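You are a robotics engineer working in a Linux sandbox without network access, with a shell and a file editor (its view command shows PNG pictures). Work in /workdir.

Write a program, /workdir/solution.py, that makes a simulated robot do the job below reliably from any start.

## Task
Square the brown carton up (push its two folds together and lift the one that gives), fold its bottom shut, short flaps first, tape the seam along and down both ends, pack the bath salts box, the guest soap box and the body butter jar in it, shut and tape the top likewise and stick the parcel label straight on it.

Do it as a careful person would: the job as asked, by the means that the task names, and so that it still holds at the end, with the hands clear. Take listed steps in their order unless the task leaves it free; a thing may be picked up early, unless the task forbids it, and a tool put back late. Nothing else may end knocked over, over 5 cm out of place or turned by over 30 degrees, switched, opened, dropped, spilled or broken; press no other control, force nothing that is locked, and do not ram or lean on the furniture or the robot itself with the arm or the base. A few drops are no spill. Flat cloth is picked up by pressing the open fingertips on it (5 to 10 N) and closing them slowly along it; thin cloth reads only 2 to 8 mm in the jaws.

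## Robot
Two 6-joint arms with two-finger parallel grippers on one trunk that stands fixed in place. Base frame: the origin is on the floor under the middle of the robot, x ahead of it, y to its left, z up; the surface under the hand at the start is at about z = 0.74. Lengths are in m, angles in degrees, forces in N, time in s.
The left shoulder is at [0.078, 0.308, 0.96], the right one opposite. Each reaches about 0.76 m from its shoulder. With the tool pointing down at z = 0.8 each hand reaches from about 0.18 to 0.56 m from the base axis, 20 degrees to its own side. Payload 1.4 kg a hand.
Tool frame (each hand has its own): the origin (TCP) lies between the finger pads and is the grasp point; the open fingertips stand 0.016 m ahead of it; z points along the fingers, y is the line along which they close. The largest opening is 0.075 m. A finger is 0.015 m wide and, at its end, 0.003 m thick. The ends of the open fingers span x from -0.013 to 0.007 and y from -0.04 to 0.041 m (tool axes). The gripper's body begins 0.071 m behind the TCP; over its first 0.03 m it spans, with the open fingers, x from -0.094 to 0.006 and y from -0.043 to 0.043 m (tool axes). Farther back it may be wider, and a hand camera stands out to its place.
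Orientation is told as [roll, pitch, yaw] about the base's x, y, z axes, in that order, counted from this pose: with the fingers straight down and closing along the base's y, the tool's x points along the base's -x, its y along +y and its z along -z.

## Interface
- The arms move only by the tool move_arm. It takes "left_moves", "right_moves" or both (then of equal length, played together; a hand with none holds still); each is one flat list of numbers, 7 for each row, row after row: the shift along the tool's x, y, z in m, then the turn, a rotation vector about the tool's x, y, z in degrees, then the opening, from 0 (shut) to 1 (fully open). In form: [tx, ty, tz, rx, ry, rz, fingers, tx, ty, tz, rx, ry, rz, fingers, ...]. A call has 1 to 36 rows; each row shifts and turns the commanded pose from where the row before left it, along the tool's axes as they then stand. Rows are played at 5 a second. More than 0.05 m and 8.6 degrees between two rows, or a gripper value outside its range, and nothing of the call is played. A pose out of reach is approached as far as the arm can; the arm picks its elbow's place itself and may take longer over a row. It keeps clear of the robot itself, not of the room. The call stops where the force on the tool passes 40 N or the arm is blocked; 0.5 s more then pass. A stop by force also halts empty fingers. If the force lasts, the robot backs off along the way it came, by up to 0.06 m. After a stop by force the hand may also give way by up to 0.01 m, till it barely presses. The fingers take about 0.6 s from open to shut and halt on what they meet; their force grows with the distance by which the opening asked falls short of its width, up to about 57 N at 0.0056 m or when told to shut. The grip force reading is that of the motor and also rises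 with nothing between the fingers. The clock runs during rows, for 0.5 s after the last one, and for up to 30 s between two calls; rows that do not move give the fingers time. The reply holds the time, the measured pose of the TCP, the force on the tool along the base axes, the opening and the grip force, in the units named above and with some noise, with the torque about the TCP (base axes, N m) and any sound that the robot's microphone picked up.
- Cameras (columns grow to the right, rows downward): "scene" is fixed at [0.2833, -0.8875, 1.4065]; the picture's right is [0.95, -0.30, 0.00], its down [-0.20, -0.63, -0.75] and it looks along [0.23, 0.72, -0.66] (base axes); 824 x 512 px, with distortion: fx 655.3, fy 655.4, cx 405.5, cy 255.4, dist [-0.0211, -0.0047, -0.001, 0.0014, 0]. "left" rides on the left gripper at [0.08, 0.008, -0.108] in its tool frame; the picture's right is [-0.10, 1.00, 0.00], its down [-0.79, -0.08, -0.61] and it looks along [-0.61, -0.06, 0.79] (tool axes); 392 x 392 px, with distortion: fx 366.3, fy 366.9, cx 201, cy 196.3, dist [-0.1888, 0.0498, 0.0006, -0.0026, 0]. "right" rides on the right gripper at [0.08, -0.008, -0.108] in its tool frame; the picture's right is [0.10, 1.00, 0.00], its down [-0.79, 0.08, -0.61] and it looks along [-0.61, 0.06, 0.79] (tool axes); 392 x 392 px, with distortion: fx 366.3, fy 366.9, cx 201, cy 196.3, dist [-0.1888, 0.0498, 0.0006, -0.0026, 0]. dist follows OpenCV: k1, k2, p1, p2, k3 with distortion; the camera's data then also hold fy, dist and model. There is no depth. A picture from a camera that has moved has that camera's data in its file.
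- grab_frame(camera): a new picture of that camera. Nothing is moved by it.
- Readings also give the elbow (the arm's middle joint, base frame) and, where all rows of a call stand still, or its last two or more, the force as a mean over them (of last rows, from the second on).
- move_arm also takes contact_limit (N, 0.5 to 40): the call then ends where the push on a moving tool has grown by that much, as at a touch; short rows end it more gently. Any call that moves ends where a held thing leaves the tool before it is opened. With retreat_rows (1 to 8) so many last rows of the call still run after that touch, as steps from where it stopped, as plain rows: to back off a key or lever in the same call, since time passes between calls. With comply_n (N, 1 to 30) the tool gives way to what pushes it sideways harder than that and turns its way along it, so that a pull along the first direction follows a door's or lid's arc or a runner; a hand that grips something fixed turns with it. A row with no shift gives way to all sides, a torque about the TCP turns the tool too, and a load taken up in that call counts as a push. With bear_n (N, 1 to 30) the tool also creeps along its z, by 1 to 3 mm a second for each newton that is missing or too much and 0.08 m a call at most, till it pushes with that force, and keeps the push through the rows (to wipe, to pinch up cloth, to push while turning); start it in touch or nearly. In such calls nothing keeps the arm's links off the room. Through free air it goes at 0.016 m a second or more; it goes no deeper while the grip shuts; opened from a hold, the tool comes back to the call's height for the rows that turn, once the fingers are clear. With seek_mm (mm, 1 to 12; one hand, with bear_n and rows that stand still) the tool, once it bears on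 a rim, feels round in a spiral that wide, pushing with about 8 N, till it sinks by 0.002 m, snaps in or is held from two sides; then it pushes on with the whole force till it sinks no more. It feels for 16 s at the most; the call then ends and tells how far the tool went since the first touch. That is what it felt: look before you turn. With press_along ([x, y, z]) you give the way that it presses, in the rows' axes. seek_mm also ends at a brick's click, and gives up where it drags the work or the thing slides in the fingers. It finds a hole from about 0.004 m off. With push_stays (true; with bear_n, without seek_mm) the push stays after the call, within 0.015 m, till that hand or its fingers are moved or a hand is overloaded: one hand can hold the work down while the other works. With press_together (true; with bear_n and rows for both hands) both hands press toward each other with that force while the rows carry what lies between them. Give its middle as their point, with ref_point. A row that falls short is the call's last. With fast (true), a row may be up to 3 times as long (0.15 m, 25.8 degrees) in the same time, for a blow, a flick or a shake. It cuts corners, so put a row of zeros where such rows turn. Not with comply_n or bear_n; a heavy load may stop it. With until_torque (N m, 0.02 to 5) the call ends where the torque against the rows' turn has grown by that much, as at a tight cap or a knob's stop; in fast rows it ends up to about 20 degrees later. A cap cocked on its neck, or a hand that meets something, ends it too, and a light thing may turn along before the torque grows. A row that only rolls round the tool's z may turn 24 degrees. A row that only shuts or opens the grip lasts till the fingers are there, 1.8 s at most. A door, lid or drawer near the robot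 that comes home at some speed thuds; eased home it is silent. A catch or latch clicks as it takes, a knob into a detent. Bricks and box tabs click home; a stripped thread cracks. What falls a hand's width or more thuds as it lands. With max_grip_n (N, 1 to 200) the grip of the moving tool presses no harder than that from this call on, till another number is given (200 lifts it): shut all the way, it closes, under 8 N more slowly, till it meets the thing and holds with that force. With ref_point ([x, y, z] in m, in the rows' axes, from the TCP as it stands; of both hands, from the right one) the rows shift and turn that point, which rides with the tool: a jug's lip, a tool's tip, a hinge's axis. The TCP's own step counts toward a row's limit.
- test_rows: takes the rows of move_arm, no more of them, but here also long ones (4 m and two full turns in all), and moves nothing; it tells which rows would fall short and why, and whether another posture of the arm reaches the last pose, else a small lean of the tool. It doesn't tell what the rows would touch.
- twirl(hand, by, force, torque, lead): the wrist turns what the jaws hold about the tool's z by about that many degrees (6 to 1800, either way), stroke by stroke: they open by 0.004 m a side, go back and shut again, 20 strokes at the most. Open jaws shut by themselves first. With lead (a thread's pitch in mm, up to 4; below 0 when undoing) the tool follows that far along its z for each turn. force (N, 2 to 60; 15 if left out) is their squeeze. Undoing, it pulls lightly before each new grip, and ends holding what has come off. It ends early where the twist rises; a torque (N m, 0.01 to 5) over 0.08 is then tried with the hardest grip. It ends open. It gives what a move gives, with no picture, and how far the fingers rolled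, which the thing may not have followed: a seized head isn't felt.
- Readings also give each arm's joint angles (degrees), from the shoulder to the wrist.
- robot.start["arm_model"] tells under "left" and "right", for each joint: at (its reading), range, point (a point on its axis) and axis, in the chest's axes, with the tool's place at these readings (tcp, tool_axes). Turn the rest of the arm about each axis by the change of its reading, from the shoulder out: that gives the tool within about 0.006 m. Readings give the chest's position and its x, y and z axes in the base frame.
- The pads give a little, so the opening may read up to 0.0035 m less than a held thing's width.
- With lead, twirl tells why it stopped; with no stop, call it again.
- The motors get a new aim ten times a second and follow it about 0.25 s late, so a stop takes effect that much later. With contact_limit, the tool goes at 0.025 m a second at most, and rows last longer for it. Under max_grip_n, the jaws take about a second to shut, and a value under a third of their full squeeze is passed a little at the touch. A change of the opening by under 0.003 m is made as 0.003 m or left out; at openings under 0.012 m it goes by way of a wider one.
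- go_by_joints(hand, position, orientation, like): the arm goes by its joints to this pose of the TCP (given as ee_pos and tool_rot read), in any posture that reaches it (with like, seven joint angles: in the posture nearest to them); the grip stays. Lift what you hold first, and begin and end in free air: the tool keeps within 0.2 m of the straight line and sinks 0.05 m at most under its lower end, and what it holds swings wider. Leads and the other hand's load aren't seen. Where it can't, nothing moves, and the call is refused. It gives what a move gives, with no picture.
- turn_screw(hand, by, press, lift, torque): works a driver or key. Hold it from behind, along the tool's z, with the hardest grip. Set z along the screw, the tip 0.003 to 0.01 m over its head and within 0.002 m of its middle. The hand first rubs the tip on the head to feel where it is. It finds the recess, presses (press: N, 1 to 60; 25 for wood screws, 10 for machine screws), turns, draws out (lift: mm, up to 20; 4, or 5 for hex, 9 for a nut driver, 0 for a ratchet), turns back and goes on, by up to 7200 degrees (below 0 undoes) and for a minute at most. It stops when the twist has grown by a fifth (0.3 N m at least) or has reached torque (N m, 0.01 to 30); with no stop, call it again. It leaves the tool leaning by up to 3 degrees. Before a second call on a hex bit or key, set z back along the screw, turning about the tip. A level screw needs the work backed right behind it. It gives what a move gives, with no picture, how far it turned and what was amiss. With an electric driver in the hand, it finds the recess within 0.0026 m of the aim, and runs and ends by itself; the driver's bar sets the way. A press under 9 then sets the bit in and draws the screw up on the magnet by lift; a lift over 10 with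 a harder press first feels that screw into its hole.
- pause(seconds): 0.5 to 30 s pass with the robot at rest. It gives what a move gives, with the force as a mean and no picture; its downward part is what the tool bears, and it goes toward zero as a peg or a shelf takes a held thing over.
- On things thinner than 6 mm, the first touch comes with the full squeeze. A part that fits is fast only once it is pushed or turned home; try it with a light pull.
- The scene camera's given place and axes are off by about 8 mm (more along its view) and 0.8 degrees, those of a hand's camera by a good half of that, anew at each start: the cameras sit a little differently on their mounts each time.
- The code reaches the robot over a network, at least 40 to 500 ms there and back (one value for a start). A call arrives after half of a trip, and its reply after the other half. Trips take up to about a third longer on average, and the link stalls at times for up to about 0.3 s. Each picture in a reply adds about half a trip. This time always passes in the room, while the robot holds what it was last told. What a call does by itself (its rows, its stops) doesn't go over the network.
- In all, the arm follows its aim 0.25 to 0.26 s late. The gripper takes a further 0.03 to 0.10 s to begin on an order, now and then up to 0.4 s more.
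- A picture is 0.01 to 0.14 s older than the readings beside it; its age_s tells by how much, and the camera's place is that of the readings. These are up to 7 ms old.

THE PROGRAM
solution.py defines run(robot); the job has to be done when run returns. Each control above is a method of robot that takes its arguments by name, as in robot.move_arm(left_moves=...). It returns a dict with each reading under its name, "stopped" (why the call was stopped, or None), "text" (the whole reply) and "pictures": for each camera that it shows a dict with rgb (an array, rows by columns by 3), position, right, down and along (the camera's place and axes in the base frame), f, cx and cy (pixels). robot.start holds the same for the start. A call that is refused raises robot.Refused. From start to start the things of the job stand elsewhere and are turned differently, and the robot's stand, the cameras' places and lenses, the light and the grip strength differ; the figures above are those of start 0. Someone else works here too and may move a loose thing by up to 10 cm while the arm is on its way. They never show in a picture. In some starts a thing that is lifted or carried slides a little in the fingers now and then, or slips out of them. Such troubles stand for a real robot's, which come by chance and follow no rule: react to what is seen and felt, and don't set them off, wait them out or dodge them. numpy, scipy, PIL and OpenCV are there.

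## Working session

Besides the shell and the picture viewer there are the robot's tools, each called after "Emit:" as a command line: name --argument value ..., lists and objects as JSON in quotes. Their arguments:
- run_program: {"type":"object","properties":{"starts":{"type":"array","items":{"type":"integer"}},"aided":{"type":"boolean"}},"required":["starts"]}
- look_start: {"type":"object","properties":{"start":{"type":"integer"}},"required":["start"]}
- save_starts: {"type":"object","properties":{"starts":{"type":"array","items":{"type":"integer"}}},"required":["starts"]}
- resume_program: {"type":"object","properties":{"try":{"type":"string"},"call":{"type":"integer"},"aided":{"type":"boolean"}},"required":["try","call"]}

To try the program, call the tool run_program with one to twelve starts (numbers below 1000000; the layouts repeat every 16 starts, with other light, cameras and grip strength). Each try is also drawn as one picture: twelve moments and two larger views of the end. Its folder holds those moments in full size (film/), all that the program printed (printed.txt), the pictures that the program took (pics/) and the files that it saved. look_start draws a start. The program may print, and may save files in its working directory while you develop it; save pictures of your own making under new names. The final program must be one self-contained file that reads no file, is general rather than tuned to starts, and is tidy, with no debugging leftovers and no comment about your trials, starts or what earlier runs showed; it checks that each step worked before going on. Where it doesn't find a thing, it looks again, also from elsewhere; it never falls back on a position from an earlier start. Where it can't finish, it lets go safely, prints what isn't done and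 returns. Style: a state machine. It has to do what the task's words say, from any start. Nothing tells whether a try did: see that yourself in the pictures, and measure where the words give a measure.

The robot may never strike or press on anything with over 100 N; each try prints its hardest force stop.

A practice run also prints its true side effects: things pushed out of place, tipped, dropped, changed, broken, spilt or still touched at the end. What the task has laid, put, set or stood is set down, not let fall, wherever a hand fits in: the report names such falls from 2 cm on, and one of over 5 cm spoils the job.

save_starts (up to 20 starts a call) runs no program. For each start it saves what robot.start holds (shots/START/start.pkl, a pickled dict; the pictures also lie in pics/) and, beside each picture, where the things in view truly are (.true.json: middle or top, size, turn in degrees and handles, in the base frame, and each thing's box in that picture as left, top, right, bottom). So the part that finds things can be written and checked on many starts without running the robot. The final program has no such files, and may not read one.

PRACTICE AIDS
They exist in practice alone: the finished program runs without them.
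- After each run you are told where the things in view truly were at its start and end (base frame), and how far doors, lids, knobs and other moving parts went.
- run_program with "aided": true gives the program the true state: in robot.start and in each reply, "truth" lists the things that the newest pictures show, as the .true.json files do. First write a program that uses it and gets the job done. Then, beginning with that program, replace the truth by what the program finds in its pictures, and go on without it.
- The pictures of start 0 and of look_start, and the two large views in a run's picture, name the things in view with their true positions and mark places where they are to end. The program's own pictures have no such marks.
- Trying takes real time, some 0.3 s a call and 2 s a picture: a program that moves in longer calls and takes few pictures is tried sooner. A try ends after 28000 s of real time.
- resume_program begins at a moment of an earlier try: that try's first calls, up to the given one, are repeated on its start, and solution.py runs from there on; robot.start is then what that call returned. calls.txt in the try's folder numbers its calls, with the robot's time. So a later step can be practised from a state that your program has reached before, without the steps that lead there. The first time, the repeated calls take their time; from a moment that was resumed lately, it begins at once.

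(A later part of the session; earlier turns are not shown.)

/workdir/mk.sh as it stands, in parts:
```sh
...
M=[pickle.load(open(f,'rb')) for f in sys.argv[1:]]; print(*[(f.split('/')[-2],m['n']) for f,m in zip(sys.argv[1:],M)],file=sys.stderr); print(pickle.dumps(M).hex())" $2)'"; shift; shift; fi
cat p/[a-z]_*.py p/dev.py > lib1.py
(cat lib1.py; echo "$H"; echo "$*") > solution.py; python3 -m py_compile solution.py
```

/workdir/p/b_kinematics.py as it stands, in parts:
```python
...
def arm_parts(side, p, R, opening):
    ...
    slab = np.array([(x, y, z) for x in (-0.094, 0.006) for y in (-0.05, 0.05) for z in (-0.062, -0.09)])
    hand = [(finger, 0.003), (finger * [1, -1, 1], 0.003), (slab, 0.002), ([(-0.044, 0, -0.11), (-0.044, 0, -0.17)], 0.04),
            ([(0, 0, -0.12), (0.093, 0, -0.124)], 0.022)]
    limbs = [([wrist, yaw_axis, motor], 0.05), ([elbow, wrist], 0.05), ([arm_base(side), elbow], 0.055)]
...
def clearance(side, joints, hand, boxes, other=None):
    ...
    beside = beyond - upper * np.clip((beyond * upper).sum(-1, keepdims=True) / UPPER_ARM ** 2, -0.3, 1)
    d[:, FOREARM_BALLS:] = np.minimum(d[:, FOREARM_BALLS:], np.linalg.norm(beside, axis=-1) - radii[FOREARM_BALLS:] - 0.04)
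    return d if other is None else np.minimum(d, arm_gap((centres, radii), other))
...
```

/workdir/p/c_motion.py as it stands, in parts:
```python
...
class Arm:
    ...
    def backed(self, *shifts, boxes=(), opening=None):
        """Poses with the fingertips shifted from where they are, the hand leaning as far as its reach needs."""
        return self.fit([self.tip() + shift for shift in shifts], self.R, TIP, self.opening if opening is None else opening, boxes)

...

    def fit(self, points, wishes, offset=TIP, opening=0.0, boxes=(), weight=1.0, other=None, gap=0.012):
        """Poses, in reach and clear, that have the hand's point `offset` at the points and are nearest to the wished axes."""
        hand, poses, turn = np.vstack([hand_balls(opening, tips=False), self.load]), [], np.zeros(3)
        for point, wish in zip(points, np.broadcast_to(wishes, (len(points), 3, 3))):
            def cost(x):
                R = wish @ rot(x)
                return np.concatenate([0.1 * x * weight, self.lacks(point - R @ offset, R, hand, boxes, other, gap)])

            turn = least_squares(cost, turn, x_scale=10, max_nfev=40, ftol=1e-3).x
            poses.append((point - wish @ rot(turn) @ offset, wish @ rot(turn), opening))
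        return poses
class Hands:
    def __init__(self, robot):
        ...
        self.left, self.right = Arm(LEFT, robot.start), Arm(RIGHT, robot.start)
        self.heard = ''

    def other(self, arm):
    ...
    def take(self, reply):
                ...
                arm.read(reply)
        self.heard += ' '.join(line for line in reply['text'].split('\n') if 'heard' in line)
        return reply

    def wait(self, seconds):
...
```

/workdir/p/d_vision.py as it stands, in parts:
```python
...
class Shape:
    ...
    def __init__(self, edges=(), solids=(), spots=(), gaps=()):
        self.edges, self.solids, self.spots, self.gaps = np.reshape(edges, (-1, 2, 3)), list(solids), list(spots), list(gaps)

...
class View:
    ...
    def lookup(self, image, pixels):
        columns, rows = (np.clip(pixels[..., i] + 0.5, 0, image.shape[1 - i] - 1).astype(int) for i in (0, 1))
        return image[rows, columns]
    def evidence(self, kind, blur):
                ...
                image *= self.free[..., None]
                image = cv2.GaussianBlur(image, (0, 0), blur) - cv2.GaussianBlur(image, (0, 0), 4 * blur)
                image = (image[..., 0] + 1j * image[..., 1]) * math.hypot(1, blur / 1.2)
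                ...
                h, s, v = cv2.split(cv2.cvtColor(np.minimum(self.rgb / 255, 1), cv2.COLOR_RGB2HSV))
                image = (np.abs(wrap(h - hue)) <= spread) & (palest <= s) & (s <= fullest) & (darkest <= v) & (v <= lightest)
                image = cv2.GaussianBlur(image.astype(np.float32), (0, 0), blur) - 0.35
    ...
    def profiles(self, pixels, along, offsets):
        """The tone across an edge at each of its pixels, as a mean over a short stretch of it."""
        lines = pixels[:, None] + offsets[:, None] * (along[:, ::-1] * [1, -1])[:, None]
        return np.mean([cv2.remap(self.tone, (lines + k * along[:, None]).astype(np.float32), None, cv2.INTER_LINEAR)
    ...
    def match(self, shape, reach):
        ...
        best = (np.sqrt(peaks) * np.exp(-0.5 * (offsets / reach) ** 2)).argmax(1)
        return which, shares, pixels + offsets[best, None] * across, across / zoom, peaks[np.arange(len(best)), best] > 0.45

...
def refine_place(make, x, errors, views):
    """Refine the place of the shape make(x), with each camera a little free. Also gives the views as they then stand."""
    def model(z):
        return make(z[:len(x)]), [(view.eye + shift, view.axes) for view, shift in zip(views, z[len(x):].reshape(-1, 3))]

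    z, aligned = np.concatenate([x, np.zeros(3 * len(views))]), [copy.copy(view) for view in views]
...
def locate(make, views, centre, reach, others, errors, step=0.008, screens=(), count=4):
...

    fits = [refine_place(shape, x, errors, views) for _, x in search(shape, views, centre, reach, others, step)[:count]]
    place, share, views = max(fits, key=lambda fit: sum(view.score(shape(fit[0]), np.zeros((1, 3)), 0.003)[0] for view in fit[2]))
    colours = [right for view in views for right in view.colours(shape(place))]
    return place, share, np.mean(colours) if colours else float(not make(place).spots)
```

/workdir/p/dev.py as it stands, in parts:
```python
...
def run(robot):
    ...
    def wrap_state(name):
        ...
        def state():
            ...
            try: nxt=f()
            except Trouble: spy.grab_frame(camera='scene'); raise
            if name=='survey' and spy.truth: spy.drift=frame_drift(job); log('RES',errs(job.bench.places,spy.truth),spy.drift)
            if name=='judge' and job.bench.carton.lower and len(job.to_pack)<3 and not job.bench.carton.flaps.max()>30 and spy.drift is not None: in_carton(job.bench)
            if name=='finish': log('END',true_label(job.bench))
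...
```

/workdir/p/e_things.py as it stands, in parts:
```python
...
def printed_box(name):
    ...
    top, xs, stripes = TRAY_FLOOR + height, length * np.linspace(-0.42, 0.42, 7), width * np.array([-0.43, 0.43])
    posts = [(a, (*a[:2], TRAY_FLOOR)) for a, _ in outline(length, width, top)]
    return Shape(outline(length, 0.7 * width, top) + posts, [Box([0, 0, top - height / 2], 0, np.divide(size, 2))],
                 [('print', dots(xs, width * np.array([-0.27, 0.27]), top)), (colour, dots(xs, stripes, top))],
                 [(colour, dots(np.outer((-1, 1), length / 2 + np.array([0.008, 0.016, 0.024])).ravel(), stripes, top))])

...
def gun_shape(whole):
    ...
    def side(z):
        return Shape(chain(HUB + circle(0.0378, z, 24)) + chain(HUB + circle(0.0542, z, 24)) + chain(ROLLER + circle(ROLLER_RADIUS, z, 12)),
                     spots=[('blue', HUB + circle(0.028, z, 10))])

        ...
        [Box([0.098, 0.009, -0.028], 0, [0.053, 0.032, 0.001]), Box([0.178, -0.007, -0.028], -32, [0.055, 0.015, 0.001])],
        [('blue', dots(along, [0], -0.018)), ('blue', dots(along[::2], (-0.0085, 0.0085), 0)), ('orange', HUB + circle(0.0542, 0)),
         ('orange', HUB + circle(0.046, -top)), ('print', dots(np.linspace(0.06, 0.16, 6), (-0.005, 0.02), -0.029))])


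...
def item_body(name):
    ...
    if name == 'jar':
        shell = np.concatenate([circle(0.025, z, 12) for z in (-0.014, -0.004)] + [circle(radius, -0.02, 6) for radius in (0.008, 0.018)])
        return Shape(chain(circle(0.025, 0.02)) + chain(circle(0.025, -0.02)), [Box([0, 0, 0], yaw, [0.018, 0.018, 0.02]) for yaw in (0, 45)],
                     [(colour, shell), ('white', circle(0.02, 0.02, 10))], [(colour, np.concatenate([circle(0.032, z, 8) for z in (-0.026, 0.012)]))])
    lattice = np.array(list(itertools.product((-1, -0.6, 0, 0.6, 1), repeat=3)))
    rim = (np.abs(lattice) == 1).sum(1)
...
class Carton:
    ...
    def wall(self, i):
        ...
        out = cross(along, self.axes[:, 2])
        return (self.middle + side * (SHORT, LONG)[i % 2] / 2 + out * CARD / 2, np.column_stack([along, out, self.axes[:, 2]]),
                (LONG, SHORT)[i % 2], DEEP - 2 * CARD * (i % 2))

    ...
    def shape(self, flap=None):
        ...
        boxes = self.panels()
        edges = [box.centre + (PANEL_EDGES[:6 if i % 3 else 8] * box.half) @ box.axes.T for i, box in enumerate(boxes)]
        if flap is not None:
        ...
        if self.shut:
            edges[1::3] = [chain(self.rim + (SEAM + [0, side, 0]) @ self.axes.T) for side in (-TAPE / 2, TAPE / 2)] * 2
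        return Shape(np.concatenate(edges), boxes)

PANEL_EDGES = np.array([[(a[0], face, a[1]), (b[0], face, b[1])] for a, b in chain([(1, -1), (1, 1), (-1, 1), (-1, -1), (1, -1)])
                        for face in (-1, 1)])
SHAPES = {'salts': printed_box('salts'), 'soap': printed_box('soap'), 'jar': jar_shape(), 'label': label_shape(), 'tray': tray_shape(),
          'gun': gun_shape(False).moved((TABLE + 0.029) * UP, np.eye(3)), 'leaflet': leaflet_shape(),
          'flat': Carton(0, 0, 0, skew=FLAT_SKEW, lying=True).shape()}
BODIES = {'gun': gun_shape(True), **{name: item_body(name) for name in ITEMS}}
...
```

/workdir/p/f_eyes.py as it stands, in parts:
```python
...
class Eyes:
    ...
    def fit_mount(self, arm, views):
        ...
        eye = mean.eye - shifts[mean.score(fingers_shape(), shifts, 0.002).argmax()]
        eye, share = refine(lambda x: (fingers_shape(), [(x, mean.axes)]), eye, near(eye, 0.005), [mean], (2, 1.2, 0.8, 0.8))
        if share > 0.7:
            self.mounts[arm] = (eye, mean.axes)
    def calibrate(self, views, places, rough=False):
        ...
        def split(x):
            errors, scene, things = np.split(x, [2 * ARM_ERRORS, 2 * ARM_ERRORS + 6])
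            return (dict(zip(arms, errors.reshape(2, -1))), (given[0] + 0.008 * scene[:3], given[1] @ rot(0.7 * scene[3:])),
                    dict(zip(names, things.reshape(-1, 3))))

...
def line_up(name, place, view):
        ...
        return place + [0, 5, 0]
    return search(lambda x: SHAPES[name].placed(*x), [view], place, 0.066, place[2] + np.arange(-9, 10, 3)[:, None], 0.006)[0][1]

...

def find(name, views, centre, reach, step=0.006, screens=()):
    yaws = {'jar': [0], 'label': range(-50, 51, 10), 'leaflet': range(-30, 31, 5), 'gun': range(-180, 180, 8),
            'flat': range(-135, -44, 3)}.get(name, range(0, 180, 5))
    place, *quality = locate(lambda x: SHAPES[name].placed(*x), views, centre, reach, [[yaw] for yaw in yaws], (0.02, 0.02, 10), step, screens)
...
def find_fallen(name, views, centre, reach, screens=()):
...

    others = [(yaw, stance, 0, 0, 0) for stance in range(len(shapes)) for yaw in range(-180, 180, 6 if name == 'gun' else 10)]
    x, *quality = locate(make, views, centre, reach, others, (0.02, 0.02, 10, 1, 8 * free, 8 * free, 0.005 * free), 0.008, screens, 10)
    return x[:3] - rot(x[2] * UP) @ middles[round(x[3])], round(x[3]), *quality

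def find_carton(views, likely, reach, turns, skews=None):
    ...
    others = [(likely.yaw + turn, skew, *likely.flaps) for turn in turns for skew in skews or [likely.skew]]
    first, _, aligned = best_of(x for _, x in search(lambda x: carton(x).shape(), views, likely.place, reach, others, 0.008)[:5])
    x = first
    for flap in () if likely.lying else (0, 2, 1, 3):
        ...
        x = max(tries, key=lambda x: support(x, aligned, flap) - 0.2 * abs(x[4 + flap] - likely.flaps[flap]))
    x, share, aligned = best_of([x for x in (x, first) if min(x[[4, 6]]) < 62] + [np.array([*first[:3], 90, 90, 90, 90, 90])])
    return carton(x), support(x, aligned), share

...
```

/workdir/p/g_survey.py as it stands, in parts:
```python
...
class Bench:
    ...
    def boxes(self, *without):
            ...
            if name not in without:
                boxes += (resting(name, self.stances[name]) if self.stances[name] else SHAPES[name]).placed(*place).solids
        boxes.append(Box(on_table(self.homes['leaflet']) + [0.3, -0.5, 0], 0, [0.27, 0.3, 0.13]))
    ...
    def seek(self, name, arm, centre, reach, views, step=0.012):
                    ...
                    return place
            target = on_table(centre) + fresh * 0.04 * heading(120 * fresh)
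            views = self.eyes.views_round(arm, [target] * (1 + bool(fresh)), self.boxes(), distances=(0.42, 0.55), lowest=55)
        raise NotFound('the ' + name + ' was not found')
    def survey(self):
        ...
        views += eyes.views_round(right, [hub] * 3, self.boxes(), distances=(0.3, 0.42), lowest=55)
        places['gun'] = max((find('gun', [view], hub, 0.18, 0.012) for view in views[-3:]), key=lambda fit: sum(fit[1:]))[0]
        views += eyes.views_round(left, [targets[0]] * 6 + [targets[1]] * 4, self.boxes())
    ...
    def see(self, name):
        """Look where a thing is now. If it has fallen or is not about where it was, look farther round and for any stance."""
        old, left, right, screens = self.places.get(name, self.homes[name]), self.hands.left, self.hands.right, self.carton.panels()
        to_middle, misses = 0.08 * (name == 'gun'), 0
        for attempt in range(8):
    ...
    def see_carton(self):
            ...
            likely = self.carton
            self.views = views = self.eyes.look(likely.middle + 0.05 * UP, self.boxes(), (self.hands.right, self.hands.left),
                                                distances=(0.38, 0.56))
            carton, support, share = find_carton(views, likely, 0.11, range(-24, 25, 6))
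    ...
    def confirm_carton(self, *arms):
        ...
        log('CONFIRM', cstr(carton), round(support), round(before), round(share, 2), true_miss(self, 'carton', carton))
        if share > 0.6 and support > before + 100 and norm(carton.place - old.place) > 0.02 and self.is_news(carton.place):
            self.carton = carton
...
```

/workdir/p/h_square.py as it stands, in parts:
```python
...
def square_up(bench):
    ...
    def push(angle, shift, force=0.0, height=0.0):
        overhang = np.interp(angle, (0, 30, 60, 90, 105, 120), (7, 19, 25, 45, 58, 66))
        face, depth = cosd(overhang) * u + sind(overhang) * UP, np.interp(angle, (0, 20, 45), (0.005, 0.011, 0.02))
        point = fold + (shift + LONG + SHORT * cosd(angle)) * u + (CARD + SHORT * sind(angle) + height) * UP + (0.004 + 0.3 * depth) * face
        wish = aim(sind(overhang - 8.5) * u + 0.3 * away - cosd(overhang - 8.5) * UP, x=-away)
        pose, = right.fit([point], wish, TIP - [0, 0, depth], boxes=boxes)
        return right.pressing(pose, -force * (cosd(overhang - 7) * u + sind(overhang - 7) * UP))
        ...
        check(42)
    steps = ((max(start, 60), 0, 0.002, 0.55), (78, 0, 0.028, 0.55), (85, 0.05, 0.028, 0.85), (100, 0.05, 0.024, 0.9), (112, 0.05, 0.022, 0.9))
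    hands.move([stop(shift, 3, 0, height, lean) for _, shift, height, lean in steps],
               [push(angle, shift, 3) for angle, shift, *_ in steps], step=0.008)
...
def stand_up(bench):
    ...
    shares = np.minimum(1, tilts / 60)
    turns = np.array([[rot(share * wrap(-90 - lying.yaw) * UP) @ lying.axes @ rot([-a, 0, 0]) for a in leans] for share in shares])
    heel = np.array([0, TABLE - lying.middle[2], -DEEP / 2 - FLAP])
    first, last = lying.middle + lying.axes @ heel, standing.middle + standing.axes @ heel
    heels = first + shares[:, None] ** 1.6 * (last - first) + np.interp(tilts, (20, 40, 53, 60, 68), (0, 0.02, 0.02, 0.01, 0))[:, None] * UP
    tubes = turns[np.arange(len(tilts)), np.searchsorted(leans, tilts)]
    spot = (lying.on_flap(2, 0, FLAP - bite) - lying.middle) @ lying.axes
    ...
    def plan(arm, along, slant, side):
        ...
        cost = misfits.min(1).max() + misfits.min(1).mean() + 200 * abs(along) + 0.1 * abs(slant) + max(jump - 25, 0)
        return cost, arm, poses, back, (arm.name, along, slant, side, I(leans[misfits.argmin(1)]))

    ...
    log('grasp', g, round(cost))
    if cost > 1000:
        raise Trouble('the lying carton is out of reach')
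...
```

```bash
cd /workdir; cat > /tmp/q.py <<'E'
import sys; sys.path.insert(0,'/workdir/exp')
from data import *
for d in sorted(glob.glob('runs/12[24]_start*'))+sorted(glob.glob('runs/121_start*'))+sorted(glob.glob('runs/120_start*')):
    ms=sorted(glob.glob(d+'/mark_*-tape.pkl'))
    if len(ms)<2: continue
    R=Replay(d); job=R.job(ms[1]); b=job.bench; r=job.hands.right
    if 'gun' not in b.places: continue
    rest=gun_rest(b); p,Q,_=on_gun(rest,TIPPED[0],gun_grip(True),0,0); 
    j=inverse(-1,p,Q); j2=inverse(-1,p+.08*UP,Q)
    print(d[5:],'home',I(b.homes['gun']*[1000,1000,1]),'rest',I(rest*[1000,1000,1]),'tray',I(b.homes['tray'][:2]*1000),'ease',round(1000*gun_ease(b,rest,TIPPED[0],gun_grip(True),[0])[0]),I(slack(j-2*r.errors[:6])),I(slack(j2-2*r.errors[:6])),len(ms))
E
python3 -W ignore /tmp/q.py
```

```text
122_start19 home (392,-590,0) rest (360,-628,18) tray (448,117) ease 9 (35,70,60,60,67,9) (35,64,61,46,67,9) 5
122_start20 home (360,-507,-1) rest (366,-561,27) tray (426,150) ease 9 (41,67,49,65,67,11) (41,56,53,51,67,11) 5
122_start22 home (363,-590,-6) rest (357,-635,15) tray (391,98) ease 9 (33,69,61,57,68,9) (33,65,60,44,68,9) 6
122_start23 home (359,-589,2) rest (353,-623,18) tray (411,94) ease 9 (33,71,57,58,64,9) (33,62,61,45,64,9) 5
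122_start24 home (451,-588,11) rest (364,-607,21) tray (505,97) ease 9 (36,71,57,57,65,11) (36,62,61,43,65,11) 5
122_start25 home (374,-689,17) rest (355,-691,18) tray (432,-3) ease 9 (31,60,43,47,66,18) (31,67,39,35,66,18) 4
122_start26 home (426,-615,27) rest (371,-615,27) tray (441,153) ease 9 (37,68,60,52,67,19) (37,66,56,39,67,19) 7
122_start28 home (391,-764,26) rest (360,-744,18) tray (434,-7) ease 9 (28,45,15,31,65,17) (28,50,6,18,65,17) 6
122_start29 home (676,-752,125) rest (364,-736,21) tray (510,-2) ease 9 (28,44,14,25,66,22) (28,49,5,12,66,22) 9
122_start30 home (454,-630,2) rest (357,-658,15) tray (479,56) ease 9 (31,66,57,54,66,11) (31,68,53,41,66,11) 5
124_start44 home (394,-762,26) rest (360,-744,18) tray (433,-5) ease 9 (28,45,14,31,65,18) (28,49,6,17,65,18) 9
```

```bash
cd /workdir; python3 -c "import pyflakes" ; python3 -c "import pycodestyle"; python3 -c "import black"; awk 'length>120' p/[a-z]_*.py | wc -l; awk 'length>130' p/[a-z]_*.py | wc -l
```

```text
43Traceback (most recent call last):
  File "<string>", line 1, in <module>
    import pyflakes
ModuleNotFoundError: No module named 'pyflakes'
Traceback (most recent call last):
  File "<string>", line 1, in <module>
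    import pycodestyle
ModuleNotFoundError: No module named 'pycodestyle'
Traceback (most recent call last):
  File "<string>", line 1, in <module>
    import black
ModuleNotFoundError: No module named 'black'
```

View /workdir/runs/124_start44/film.png

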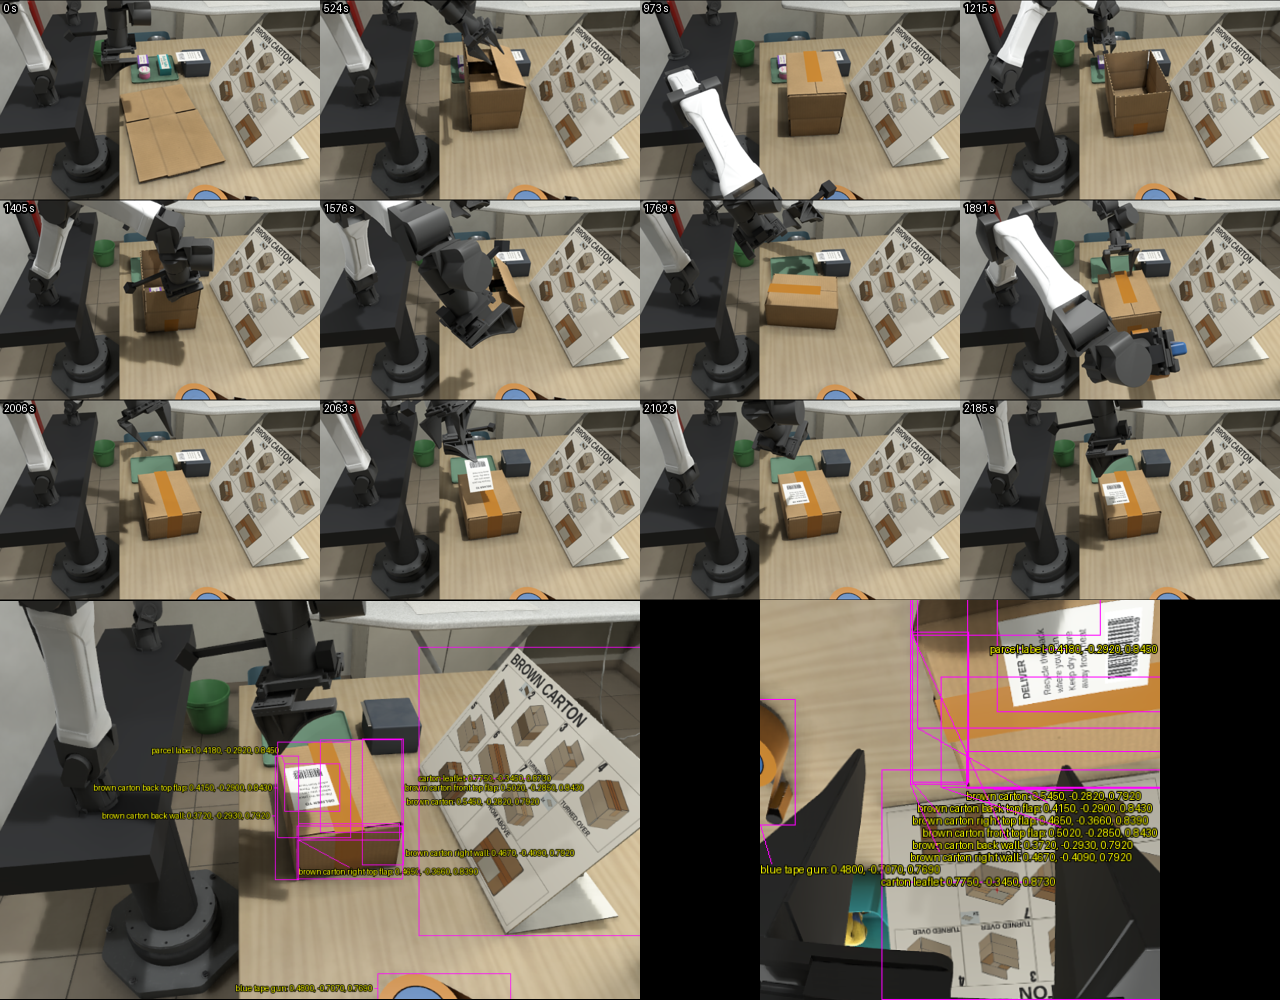

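```bash
cd /workdir; tail -8 runs/124_start44/log.txt | cut -c1-170; tail -4 runs/124_start44/calls.txt; ls runs/124_start44/film
```

```text
#1152 R(400,-241,1078)e(0,-1,-8)f(3,-1,4)w75 up(449,-293,-87,90)(90,90,90,90) t-90 z792 
#1153 L(380,-9,1091)e(-1,3,-3)f(-1,0,2)w75 up(449,-293,-87,90)(90,90,90,90) t-90 z792 
CARTON up(451,-292,-86,90)(90,90,90,90) 281 0.86 miss(2,2,0,0)(0,0,0,0)
ASKEW (-6,-3) 0.3 [0.93 1.  ]
== finish 1157 t=2174
#1158 L(368,378,1009)e(4,-3,0)f(1,0,-3)w75 up(449,-293,-87,90)(90,90,90,90) t-90 z792 
#1159 R(362,-377,1007)e(-2,4,-2)f(-5,2,-3)w75 up(449,-293,-87,90)(90,90,90,90) t-90 z792 
END label(2,-41,2) yaw-0.0 tilt0(2,2)
1157 2175.5 s grab_frame
1158 2181.0 s move_arm
1159 2184.8 s move_arm
1160 2185.1 s grab_frame
00_0s.png
01_524s.png
02_973s.png
03_1215s.png
04_1405s.png
05_1576s.png
06_1769s.png
07_1891s.png
08_2006s.png
09_2063s.png
10_2102s.png
11_2185s.png
```

```bash
cd /workdir; ls runs | sed 's/_start.*//' | sort | uniq -c | awk '$1>=4{printf "%s:%s ", $2,$1}'; echo; for d in runs/1[012]?_start*; do grep -H "^PRINT" $d/log.txt 2>/dev/null | sed 's/runs.//; s/.log.txt:PRINT//' | cut -c1-110; done | grep -E " (pack|label|press_label|check_label|return_gun|recover|turn_over|spin|survey|judge):" | tail -50
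```

```text
069:5 070:4 101:6 104:6 105:6 109:6 111:10 118:10 122:10 123:12 
100_start3 judge: the carton was not found
100_start3 judge: the carton was not found
100_start3 judge: the carton was not found
101_start13 judge: the carton was not found
101_start13 pack: the salts has been moved
101_start13 pack: the salts has been moved
101_start2 survey: the tray was not found
101_start2 survey: the pictures do not agree with each other
102_start9 label: the label has been moved
102_start9 label: the label has been moved
109_start10 judge: the carton was not found
109_start11 pack: the soap is not between the fingers
109_start11 pack: the soap is out of reach
109_start11 pack: the soap is out of reach
109_start11 pack: the soap is out of reach
109_start11 pack: the soap is out of reach
109_start8 label: the label has been moved
111_start13 spin: a pose was out of reach
111_start13 spin: stopped in row 4 (left hand): the arm was blocked (arm near the other arm); the commanded po
111_start13 pack: the soap is not between the fingers
111_start13 judge: stopped in row 11 (right hand): the arm was blocked; the commanded pose is now the measured
111_start14 pack: stopped in row 5 (right hand): the held thing left the tool; the commanded pose is now the m
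111_start14 pack: the soap is not between the fingers
111_start4 pack: the jar has been moved
111_start6 pack: stopped in row 6 (right hand): the held thing left the tool; the commanded pose is now the me
111_start6 pack: the soap was not found
111_start6 pack: the soap was not found
111_start6 pack: the soap was not found
111_start6 pack: the soap was not found
111_start9 judge: the carton was not found
111_start9 judge: the carton was not found
111_start9 judge: the carton was not found
111_start9 judge: the carton was not found
118_start17 return_gun: stopped in row 4 (right hand): the held thing left the tool; the commanded pose is now
118_start25 recover: stopped in row 21 (right hand): the held thing left the tool; the commanded pose is now t
118_start26 label: the label is not in the fingers
118_start26 label: the label is not in the fingers
118_start26 label: the label is not in the fingers
118_start26 label: the label is not in the fingers
118_start26 label: the label is not in the fingers
118_start27 pack: the soap has been moved
118_start30 judge: the carton was not found
118_start30 judge: the carton was not found
118_start30 judge: the carton was not found
118_start30 judge: the carton was not found
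118_start30 judge: the carton was not found
118_start30 judge: the carton was not found
118_start30 judge: the carton was not found
122_start22 pack: stopped in row 4 (left hand): the held thing left the tool; the commanded pose is now the me
122_start29 pack: the jar has been moved
```

```bash
cd /workdir; for d in runs/111_* runs/118_* runs/122_* runs/109_*; do awk -v d=${d#runs/} '/^==/{s=$2} /^#/ && /left the tool/ && s!="stand" && s!="far_flap" {print d, s, $1, $2, substr($0, index($0,"stopped"),30)}' $d/log.txt; done; grep -h "^IN " runs/122*/log.txt runs/118*/log.txt | awk 'NF==4' | sort -u | head -30
```

```text
111_start11 tape #864 R(478,-606,915)e(6,-65,-40)f(0,-2,-2)w0 stopped in row 5 (right hand):
111_start11 tape #896 R(472,-537,989)e(-5,1,26)f(-4,5,-1)w0 stopped in row 22 (right hand)
111_start14 pack #495 R(485,99,973)e(25,270,1)f(4,4,2)w32 stopped in row 5 (right hand):
111_start14 tape #984 R(530,-624,823)e(14,8,11)f(-1,-1,-3)w0 stopped in row 4 (right hand):
111_start14 tape #1016 R(503,-582,976)e(1,3,13)f(0,0,0)w0 stopped in row 26 (right hand)
111_start6 pack #506 R(412,28,945)e(-27,211,-24)f(-6,-5,-3)w30 stopped in row 6 (right hand):
118_start17 tape #244 R(495,-584,817)e(17,-9,6)f(0,0,-1)w0 stopped in row 4 (right hand):
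118_start17 return_gun #927 R(413,-621,815)e(11,-3,4)f(0,0,-1)w0 stopped in row 4 (right hand):
118_start25 recover #454 R(442,-651,882)e(42,14,70)f(-1,1,2)w0 stopped in row 21 (right hand)
118_start26 tape #793 R(418,-591,818)e(8,3,6)f(1,-1,-1)w0 stopped in row 4 (right hand):
118_start29 tape #779 R(414,-700,819)e(10,-1,8)f(2,-3,1)w0 stopped in row 4 (right hand):
122_start22 pack #549 L(446,98,810)e(3,-1,-5)f(2,0,0)w34 stopped in row 4 (left hand): 
122_start22 tape #786 R(420,-620,817)e(11,1,5)f(0,-2,0)w0 stopped in row 4 (right hand):
122_start25 tape #702 R(413,-677,820)e(12,0,8)f(0,-1,0)w0 stopped in row 4 (right hand):
122_start26 tape #310 R(422,-596,825)e(9,-2,14)f(1,-1,2)w0 stopped in row 24 (right hand)
122_start26 tape #408 R(456,-580,890)e(6,-110,-147)f(1,-1,0)w0 stopped in row 4 (right hand):
109_start8 tape #484 R(426,-583,820)e(11,0,8)f(1,-1,0)w0 stopped in row 4 (right hand):
IN salts(-1,40,26)t0 soap(-40,-37,22)t0 jar(43,-35,27)t0
IN salts(-1,40,26)t0 soap(-41,-36,22)t0 jar(42,-35,27)t0
IN salts(-1,41,26)t0 soap(-44,-37,22)t0 jar(50,-34,27)t0
IN salts(-1,42,26)t0 soap(-37,-34,22)t0 jar(47,-34,27)t0
IN salts(-1,42,26)t0 soap(-37,-34,22)t0 jar(48,-35,27)t0
IN salts(-1,43,26)t0 soap(-41,-35,22)t0 jar(41,-32,27)t0
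IN salts(-1,43,26)t0 soap(-41,-36,22)t0 jar(42,-32,27)t0
IN salts(-1,43,26)t0 soap(-45,-36,22)t0 jar(33,-33,27)t9
IN salts(-1,45,26)t0 soap(-45,-35,22)t0 jar(42,-32,27)t0
IN salts(-2,37,26)t0 soap(-43,-35,22)t0 jar(44,-33,27)t0
IN salts(-2,38,26)t0 soap(-43,-36,22)t0 jar(43,-33,27)t0
IN salts(-2,41,26)t0 soap(-37,-36,22)t0 jar(48,-34,27)t0
IN salts(-2,41,26)t0 soap(-44,-37,22)t0 jar(50,-34,27)t0
IN salts(-2,43,26)t0 soap(-44,-36,22)t0 jar(34,-33,27)t10
IN salts(-2,44,26)t0 soap(-45,-35,22)t0 jar(42,-33,27)t0
IN salts(-275,83,23)t0 soap(-43,-36,22)t0 jar(43,-33,27)t0
IN salts(-278,28,23)t0 soap(-323,-66,19)t0 jar(34,-33,27)t10
IN salts(-278,28,23)t0 soap(-44,-36,22)t0 jar(34,-33,27)t10
IN salts(-278,73,23)t0 soap(-319,-21,19)t0 jar(43,-34,27)t0
IN salts(-284,100,23)t0 soap(-46,-36,22)t0 jar(50,-36,27)t0
IN salts(-284,81,23)t0 soap(-328,-13,19)t0 jar(46,-37,27)t0
IN salts(-284,81,23)t0 soap(-48,-36,22)t0 jar(46,-37,27)t0
IN salts(-284,87,23)t0 soap(-321,-10,19)t0 jar(51,-36,27)t0
IN salts(-285,-10,23)t0 soap(-326,-106,19)t0 jar(41,-37,27)t0
IN salts(-285,-9,23)t0 soap(-40,-38,22)t0 jar(42,-37,27)t0
IN salts(-285,87,23)t0 soap(-44,-37,22)t0 jar(50,-34,27)t0
IN salts(-287,69,23)t0 soap(-326,-28,19)t0 jar(41,-32,27)t0
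IN salts(-287,69,23)t0 soap(-41,-35,22)t0 jar(41,-32,27)t0
IN salts(-287,93,23)t0 soap(-318,-7,19)t0 jar(51,-35,27)t0
IN salts(-297,29,23)t0 soap(-43,-36,22)t0 jar(45,-35,27)t0
```

```bash
cd /workdir; cp -r p p_old2; grep -n "log(" p/[a-z]_*.py | grep -vE "^[^:]+:[0-9]+: +log\(" ; echo ---; for f in p/[a-z]_*.py; do awk -v f=$(basename $f) 'length>120 && !/^ *log\(/ {printf "%s:%d ", substr(f,1,1), FNR}' $f; done; echo; cat p/[a-z]_*.py | grep -vE "^ +log\(" | awk 'length>120' | wc -l;  cat p/[a-z]_*.py | grep -vE "^ +log\(" | wc
```

```text
p/d_vision.py:109:        return np.where((self.lookup(self.free, pixels) > 0) & ~shape.hides(self.eye, points), np.log(red / blue), np.nan)
---
b:113 b:142 c:101 c:110 c:195 d:18 d:21 d:75 d:100 d:109 d:131 d:161 d:172 d:216 d:218 d:245 e:37 e:70 e:82 e:83 e:101 e:102 e:103 e:109 e:161 e:187 e:197 e:199 f:36 f:98 f:108 f:149 f:162 f:180 f:181 f:186 f:199 f:204 f:212 g:34 g:53 g:71 g:95 g:96 g:137 g:156 g:165 h:29 h:58 h:77 h:80 h:102 h:135 h:164 h:170 i:15 i:34 i:52 i:53 i:72 i:91 i:105 i:115 i:155 i:161 i:166 i:172 i:200 i:205 i:212 j:3 j:10 j:12 j:20 j:33 j:67 j:87 j:94 j:129 j:138 j:159 j:193 k:36 k:41 k:55 k:56 k:57 k:89 k:93 k:95 k:99 k:100 k:104 k:134 l:4 l:17 l:36 l:48 l:49 l:70 l:71 l:81 l:83 l:98 z:4 z:197 
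106
   2454   15893  126731
```

```bash
cd /workdir; cat > /tmp/e.py <<'E'
from ed import *
sub('p/c_motion.py',"        self.heard = ''\n","",
 "        self.heard += ' '.join(line for line in reply['text'].split('\\n') if 'heard' in line)\n","",
 """        \"\"\"By how much each joint and each part of the arm comes too near to its limit; 2 counts as a degree or 4 mm.\"\"\"""",
 """        \"\"\"By how much each joint and each part of the arm is too near its limit; a degree counts as much as 4 mm.\"\"\"""",
 """        return self.fit([self.tip() + shift for shift in shifts], self.R, TIP, self.opening if opening is None else opening, boxes)""",
 """        opening = self.opening if opening is None else opening
        return self.fit([self.tip() + shift for shift in shifts], self.R, TIP, opening, boxes)""",
 """    def fit(self, points, wishes, offset=TIP, opening=0.0, boxes=(), weight=1.0, other=None, gap=0.012):
        \"\"\"Poses, in reach and clear, that have the hand's point `offset` at the points and are nearest to the wished axes.\"\"\"
        hand, poses, turn = np.vstack([hand_balls(opening, tips=False), self.load]), [], np.zeros(3)
        for point, wish in zip(points, np.broadcast_to(wishes, (len(points), 3, 3))):
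            def cost(x):
                R = wish @ rot(x)
                return np.concatenate([0.1 * x * weight, self.lacks(point - R @ offset, R, hand, boxes, other, gap)])

            turn = least_squares(cost, turn, x_scale=10, max_nfev=40, ftol=1e-3).x
""","""    def fit(self, points, wish, offset=TIP, opening=0.0, boxes=(), other=None, gap=0.012):
        \"\"\"Poses in reach and clear, with the hand's point `offset` at the points and its axes near the wished ones.\"\"\"
        hand, poses, turn = np.vstack([hand_balls(opening, tips=False), self.load]), [], np.zeros(3)

        def cost(x, point):
            R = wish @ rot(x)
            return np.concatenate([0.1 * x, self.lacks(point - R @ offset, R, hand, boxes, other, gap)])

        for point in points:
            turn = least_squares(cost, turn, x_scale=10, max_nfev=40, ftol=1e-3, args=(point,)).x
""")
sub('p/b_kinematics.py',"""    hand = [(finger, 0.003), (finger * [1, -1, 1], 0.003), (slab, 0.002), ([(-0.044, 0, -0.11), (-0.044, 0, -0.17)], 0.04),
            ([(0, 0, -0.12), (0.093, 0, -0.124)], 0.022)]""","""    hand = [(finger, 0.003), (finger * [1, -1, 1], 0.003), (slab, 0.002),
            ([(-0.044, 0, -0.11), (-0.044, 0, -0.17)], 0.04), ([(0, 0, -0.12), (0.093, 0, -0.124)], 0.022)]""",
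 """    d[:, FOREARM_BALLS:] = np.minimum(d[:, FOREARM_BALLS:], np.linalg.norm(beside, axis=-1) - radii[FOREARM_BALLS:] - 0.04)""",
 """    from_upper_arm = np.linalg.norm(beside, axis=-1) - radii[FOREARM_BALLS:] - 0.04
    d[:, FOREARM_BALLS:] = np.minimum(d[:, FOREARM_BALLS:], from_upper_arm)""")
sub('p/d_vision.py',"""    \"\"\"Edges (pairs of ends), boxes that hide what lies behind them, and (colour, points) where a colour is and is not.\"\"\"""",
 """    \"\"\"Edges (pairs of ends), boxes that hide what is behind them, and (colour, points) where a colour is and is not.\"\"\"""".replace('boxes that hide what is behind them','boxes that hide what is behind'),
 """        self.edges, self.solids, self.spots, self.gaps = np.reshape(edges, (-1, 2, 3)), list(solids), list(spots), list(gaps)""",
 """        self.edges, self.solids = np.reshape(edges, (-1, 2, 3)), list(solids)
        self.spots, self.gaps = list(spots), list(gaps)""",
 """        return np.where((self.lookup(self.free, pixels) > 0) & ~shape.hides(self.eye, points), np.log(red / blue), np.nan)""",
 """        shows = (self.lookup(self.free, pixels) > 0) & ~shape.hides(self.eye, points)
        return np.where(shows, np.log(red / blue), np.nan)""",
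 """                image = (np.abs(wrap(h - hue)) <= spread) & (palest <= s) & (s <= fullest) & (darkest <= v) & (v <= lightest)""",
 """                image = (palest <= s) & (s <= fullest) & (darkest <= v) & (v <= lightest)
                image &= np.abs(wrap(h - hue)) <= spread""",
 """        columns, rows = (np.clip(pixels[..., i] + 0.5, 0, image.shape[1 - i] - 1).astype(int) for i in (0, 1))""",
 """        columns, rows = (np.clip(pixels[..., i] + 0.5, 0, image.shape[1 - i] - 1).astype(int) for i in (0, 1))""",
 """        \"\"\"The picture's edge next to each visible point of the shape's edges, sought `reach` pixels across it, or more when near.\"\"\"""",
 """        \"\"\"The picture's edge next to each visible point of the shape's edges, within about `reach` pixels.\"\"\"""",
 """        return which, shares, pixels + offsets[best, None] * across, across / zoom, peaks[np.arange(len(best)), best] > 0.45""",
 """        strong = peaks[np.arange(len(best)), best] > 0.45
        return which, shares, pixels + offsets[best, None] * across, across / zoom, strong""",
 """    \"\"\"Refine the place of the shape make(x), with each camera a little free. Also gives the views as they then stand.\"\"\"
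    def model(z):
        return make(z[:len(x)]), [(view.eye + shift, view.axes) for view, shift in zip(views, z[len(x):].reshape(-1, 3))]
""","""    \"\"\"Refine the place of the shape make(x), with each camera a little free. Also gives the views so aligned.\"\"\"
    def model(z):
        shifts = z[len(x):].reshape(-1, 3)
        return make(z[:len(x)]), [(view.eye + shift, view.axes) for view, shift in zip(views, shifts)]
""",
 """    fits = [refine_place(shape, x, errors, views) for _, x in search(shape, views, centre, reach, others, step)[:count]]
    place, share, views = max(fits, key=lambda fit: sum(view.score(shape(fit[0]), np.zeros((1, 3)), 0.003)[0] for view in fit[2]))
""","""    def score(fit):
        return sum(view.score(shape(fit[0]), np.zeros((1, 3)), 0.003)[0] for view in fit[2])

    fits = [refine_place(shape, x, errors, views) for _, x in search(shape, views, centre, reach, others, step)[:count]]
    place, share, views = max(fits, key=score)
""",
 """            image = cv2.GaussianBlur(image, (0, 0), blur) - cv2""","""            image = cv2.GaussianBlur(image, (0, 0), blur) - cv2""",
 """        lines = pixels[:, None]""","""        lines = pixels[:, None]""")
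sub('p/e_things.py',"""    posts = [(a, (*a[:2], TRAY_FLOOR)) for a, _ in outline(length, width, top)]
""","""    posts = [(a, (*a[:2], TRAY_FLOOR)) for a, _ in outline(length, width, top)]
    beyond = np.outer((-1, 1), length / 2 + np.array([0.008, 0.016, 0.024])).ravel()
""","""[(colour, dots(np.outer((-1, 1), length / 2 + np.array([0.008, 0.016, 0.024])).ravel(), stripes, top))])""","""[(colour, dots(beyond, stripes, top))])""",
 """        return Shape(chain(HUB + circle(0.0378, z, 24)) + chain(HUB + circle(0.0542, z, 24)) + chain(ROLLER + circle(ROLLER_RADIUS, z, 12)),
                     spots=[('blue', HUB + circle(0.028, z, 10))])""",
 """        roll = chain(HUB + circle(0.0378, z, 24)) + chain(HUB + circle(0.0542, z, 24))
        return Shape(roll + chain(ROLLER + circle(ROLLER_RADIUS, z, 12)), spots=[('blue', HUB + circle(0.028, z, 10))])""",
 """        [('blue', dots(along, [0], -0.018)), ('blue', dots(along[::2], (-0.0085, 0.0085), 0)), ('orange', HUB + circle(0.0542, 0)),
         ('orange', HUB + circle(0.046, -top)), ('print', dots(np.linspace(0.06, 0.16, 6), (-0.005, 0.02), -0.029))])""",
 """        [('blue', dots(along, [0], -0.018)), ('blue', dots(along[::2], (-0.0085, 0.0085), 0)),
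         ('orange', HUB + circle(0.0542, 0)), ('orange', HUB + circle(0.046, -top)),
         ('print', dots(np.linspace(0.06, 0.16, 6), (-0.005, 0.02), -0.029))])""",
 """        shell = np.concatenate([circle(0.025, z, 12) for z in (-0.014, -0.004)] + [circle(radius, -0.02, 6) for radius in (0.008, 0.018)])
        return Shape(chain(circle(0.025, 0.02)) + chain(circle(0.025, -0.02)), [Box([0, 0, 0], yaw, [0.018, 0.018, 0.02]) for yaw in (0, 45)],
                     [(colour, shell), ('white', circle(0.02, 0.02, 10))], [(colour, np.concatenate([circle(0.032, z, 8) for z in (-0.026, 0.012)]))])
""","""        shell = [circle(0.025, z, 12) for z in (-0.014, -0.004)] + [circle(r, -0.02, 6) for r in (0.008, 0.018)]
        return Shape(chain(circle(0.025, 0.02)) + chain(circle(0.025, -0.02)),
                     [Box([0, 0, 0], yaw, [0.018, 0.018, 0.02]) for yaw in (0, 45)],
                     [(colour, np.concatenate(shell)), ('white', circle(0.02, 0.02, 10))],
                     [(colour, np.concatenate([circle(0.032, z, 8) for z in (-0.026, 0.012)]))])
""",
 """        return {(tuple(self.flaps), self.lower), ((self.lower,) * 4, 90 * self.shut)} if self.shut != bool(self.lower) \\
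            else [(self.flaps, self.lower)]""","""        if self.shut == bool(self.lower):
            return [(self.flaps, self.lower)]
        return {(tuple(self.flaps), self.lower), ((self.lower,) * 4, 90 * self.shut)}""",
 """        return (self.middle + side * (SHORT, LONG)[i % 2] / 2 + out * CARD / 2, np.column_stack([along, out, self.axes[:, 2]]),
                (LONG, SHORT)[i % 2], DEEP - 2 * CARD * (i % 2))""",
 """        middle = self.middle + side * (SHORT, LONG)[i % 2] / 2 + out * CARD / 2
        return middle, np.column_stack([along, out, self.axes[:, 2]]), (LONG, SHORT)[i % 2], DEEP - 2 * CARD * (i % 2)""",
 """\"\"\"The whole carton, or only the free edge of one upper flap. Only tape keeps the flaps shut, so then that shows.\"\"\"""",
 """\"\"\"The whole carton, or the free edge of one upper flap. A shut carton shows the tape that keeps it so.\"\"\"""",
 """        edges = [box.centre + (PANEL_EDGES[:6 if i % 3 else 8] * box.half) @ box.axes.T for i, box in enumerate(boxes)]""",
 """        edges = [box.centre + (PANEL_EDGES[:6 if i % 3 else 8] * box.half) @ box.axes.T for i, box in enumerate(boxes)]""",
 """            edges[1::3] = [chain(self.rim + (SEAM + [0, side, 0]) @ self.axes.T) for side in (-TAPE / 2, TAPE / 2)] * 2""",
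 """            edges[1::3] = [chain(self.rim + (SEAM + [0, side, 0]) @ self.axes.T) for side in (-TAPE / 2, TAPE / 2)] * 2""",
 """PANEL_EDGES = np.array([[(a[0], face, a[1]), (b[0], face, b[1])] for a, b in chain([(1, -1), (1, 1), (-1, 1), (-1, -1), (1, -1)])
                        for face in (-1, 1)])
SHAPES = {'salts': printed_box('salts'), 'soap': printed_box('soap'), 'jar': jar_shape(), 'label': label_shape(), 'tray': tray_shape(),
          'gun': gun_shape(False).moved((TABLE + 0.029) * UP, np.eye(3)), 'leaflet': leaflet_shape(),
          'flat': Carton(0, 0, 0, skew=FLAT_SKEW, lying=True).shape()}""",
 """PANEL_EDGES = np.array([[(a[0], face, a[1]), (b[0], face, b[1])]
                        for a, b in chain([(1, -1), (1, 1), (-1, 1), (-1, -1), (1, -1)]) for face in (-1, 1)])
SHAPES = {'salts': printed_box('salts'), 'soap': printed_box('soap'), 'jar': jar_shape(), 'label': label_shape(),
          'tray': tray_shape(), 'gun': gun_shape(False).moved((TABLE + 0.029) * UP, np.eye(3)),
          'leaflet': leaflet_shape(), 'flat': Carton(0, 0, 0, skew=FLAT_SKEW, lying=True).shape()}""")
sub('p/f_eyes.py',"""\"\"\"Rows of joint angles at which the arm is clear and its camera has the target, which faces it, above the fingertips.\"\"\"""",
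 """\"\"\"Rows of joint angles at which the arm is clear and its camera faces the target, past the fingertips.\"\"\"""",
 """        eye, share = refine(lambda x: (fingers_shape(), [(x, mean.axes)]), eye, near(eye, 0.005), [mean], (2, 1.2, 0.8, 0.8))""",
 """        eye, share = refine(lambda x: (fingers_shape(), [(x, mean.axes)]), eye, near(eye, 0.005), [mean],
                            (2, 1.2, 0.8, 0.8))""",
 """            return (dict(zip(arms, errors.reshape(2, -1))), (given[0] + 0.008 * scene[:3], given[1] @ rot(0.7 * scene[3:])),
                    dict(zip(names, things.reshape(-1, 3))))""",
 """            pose = given[0] + 0.008 * scene[:3], given[1] @ rot(0.7 * scene[3:])
            return dict(zip(arms, errors.reshape(2, -1))), pose, dict(zip(names, things.reshape(-1, 3)))""",
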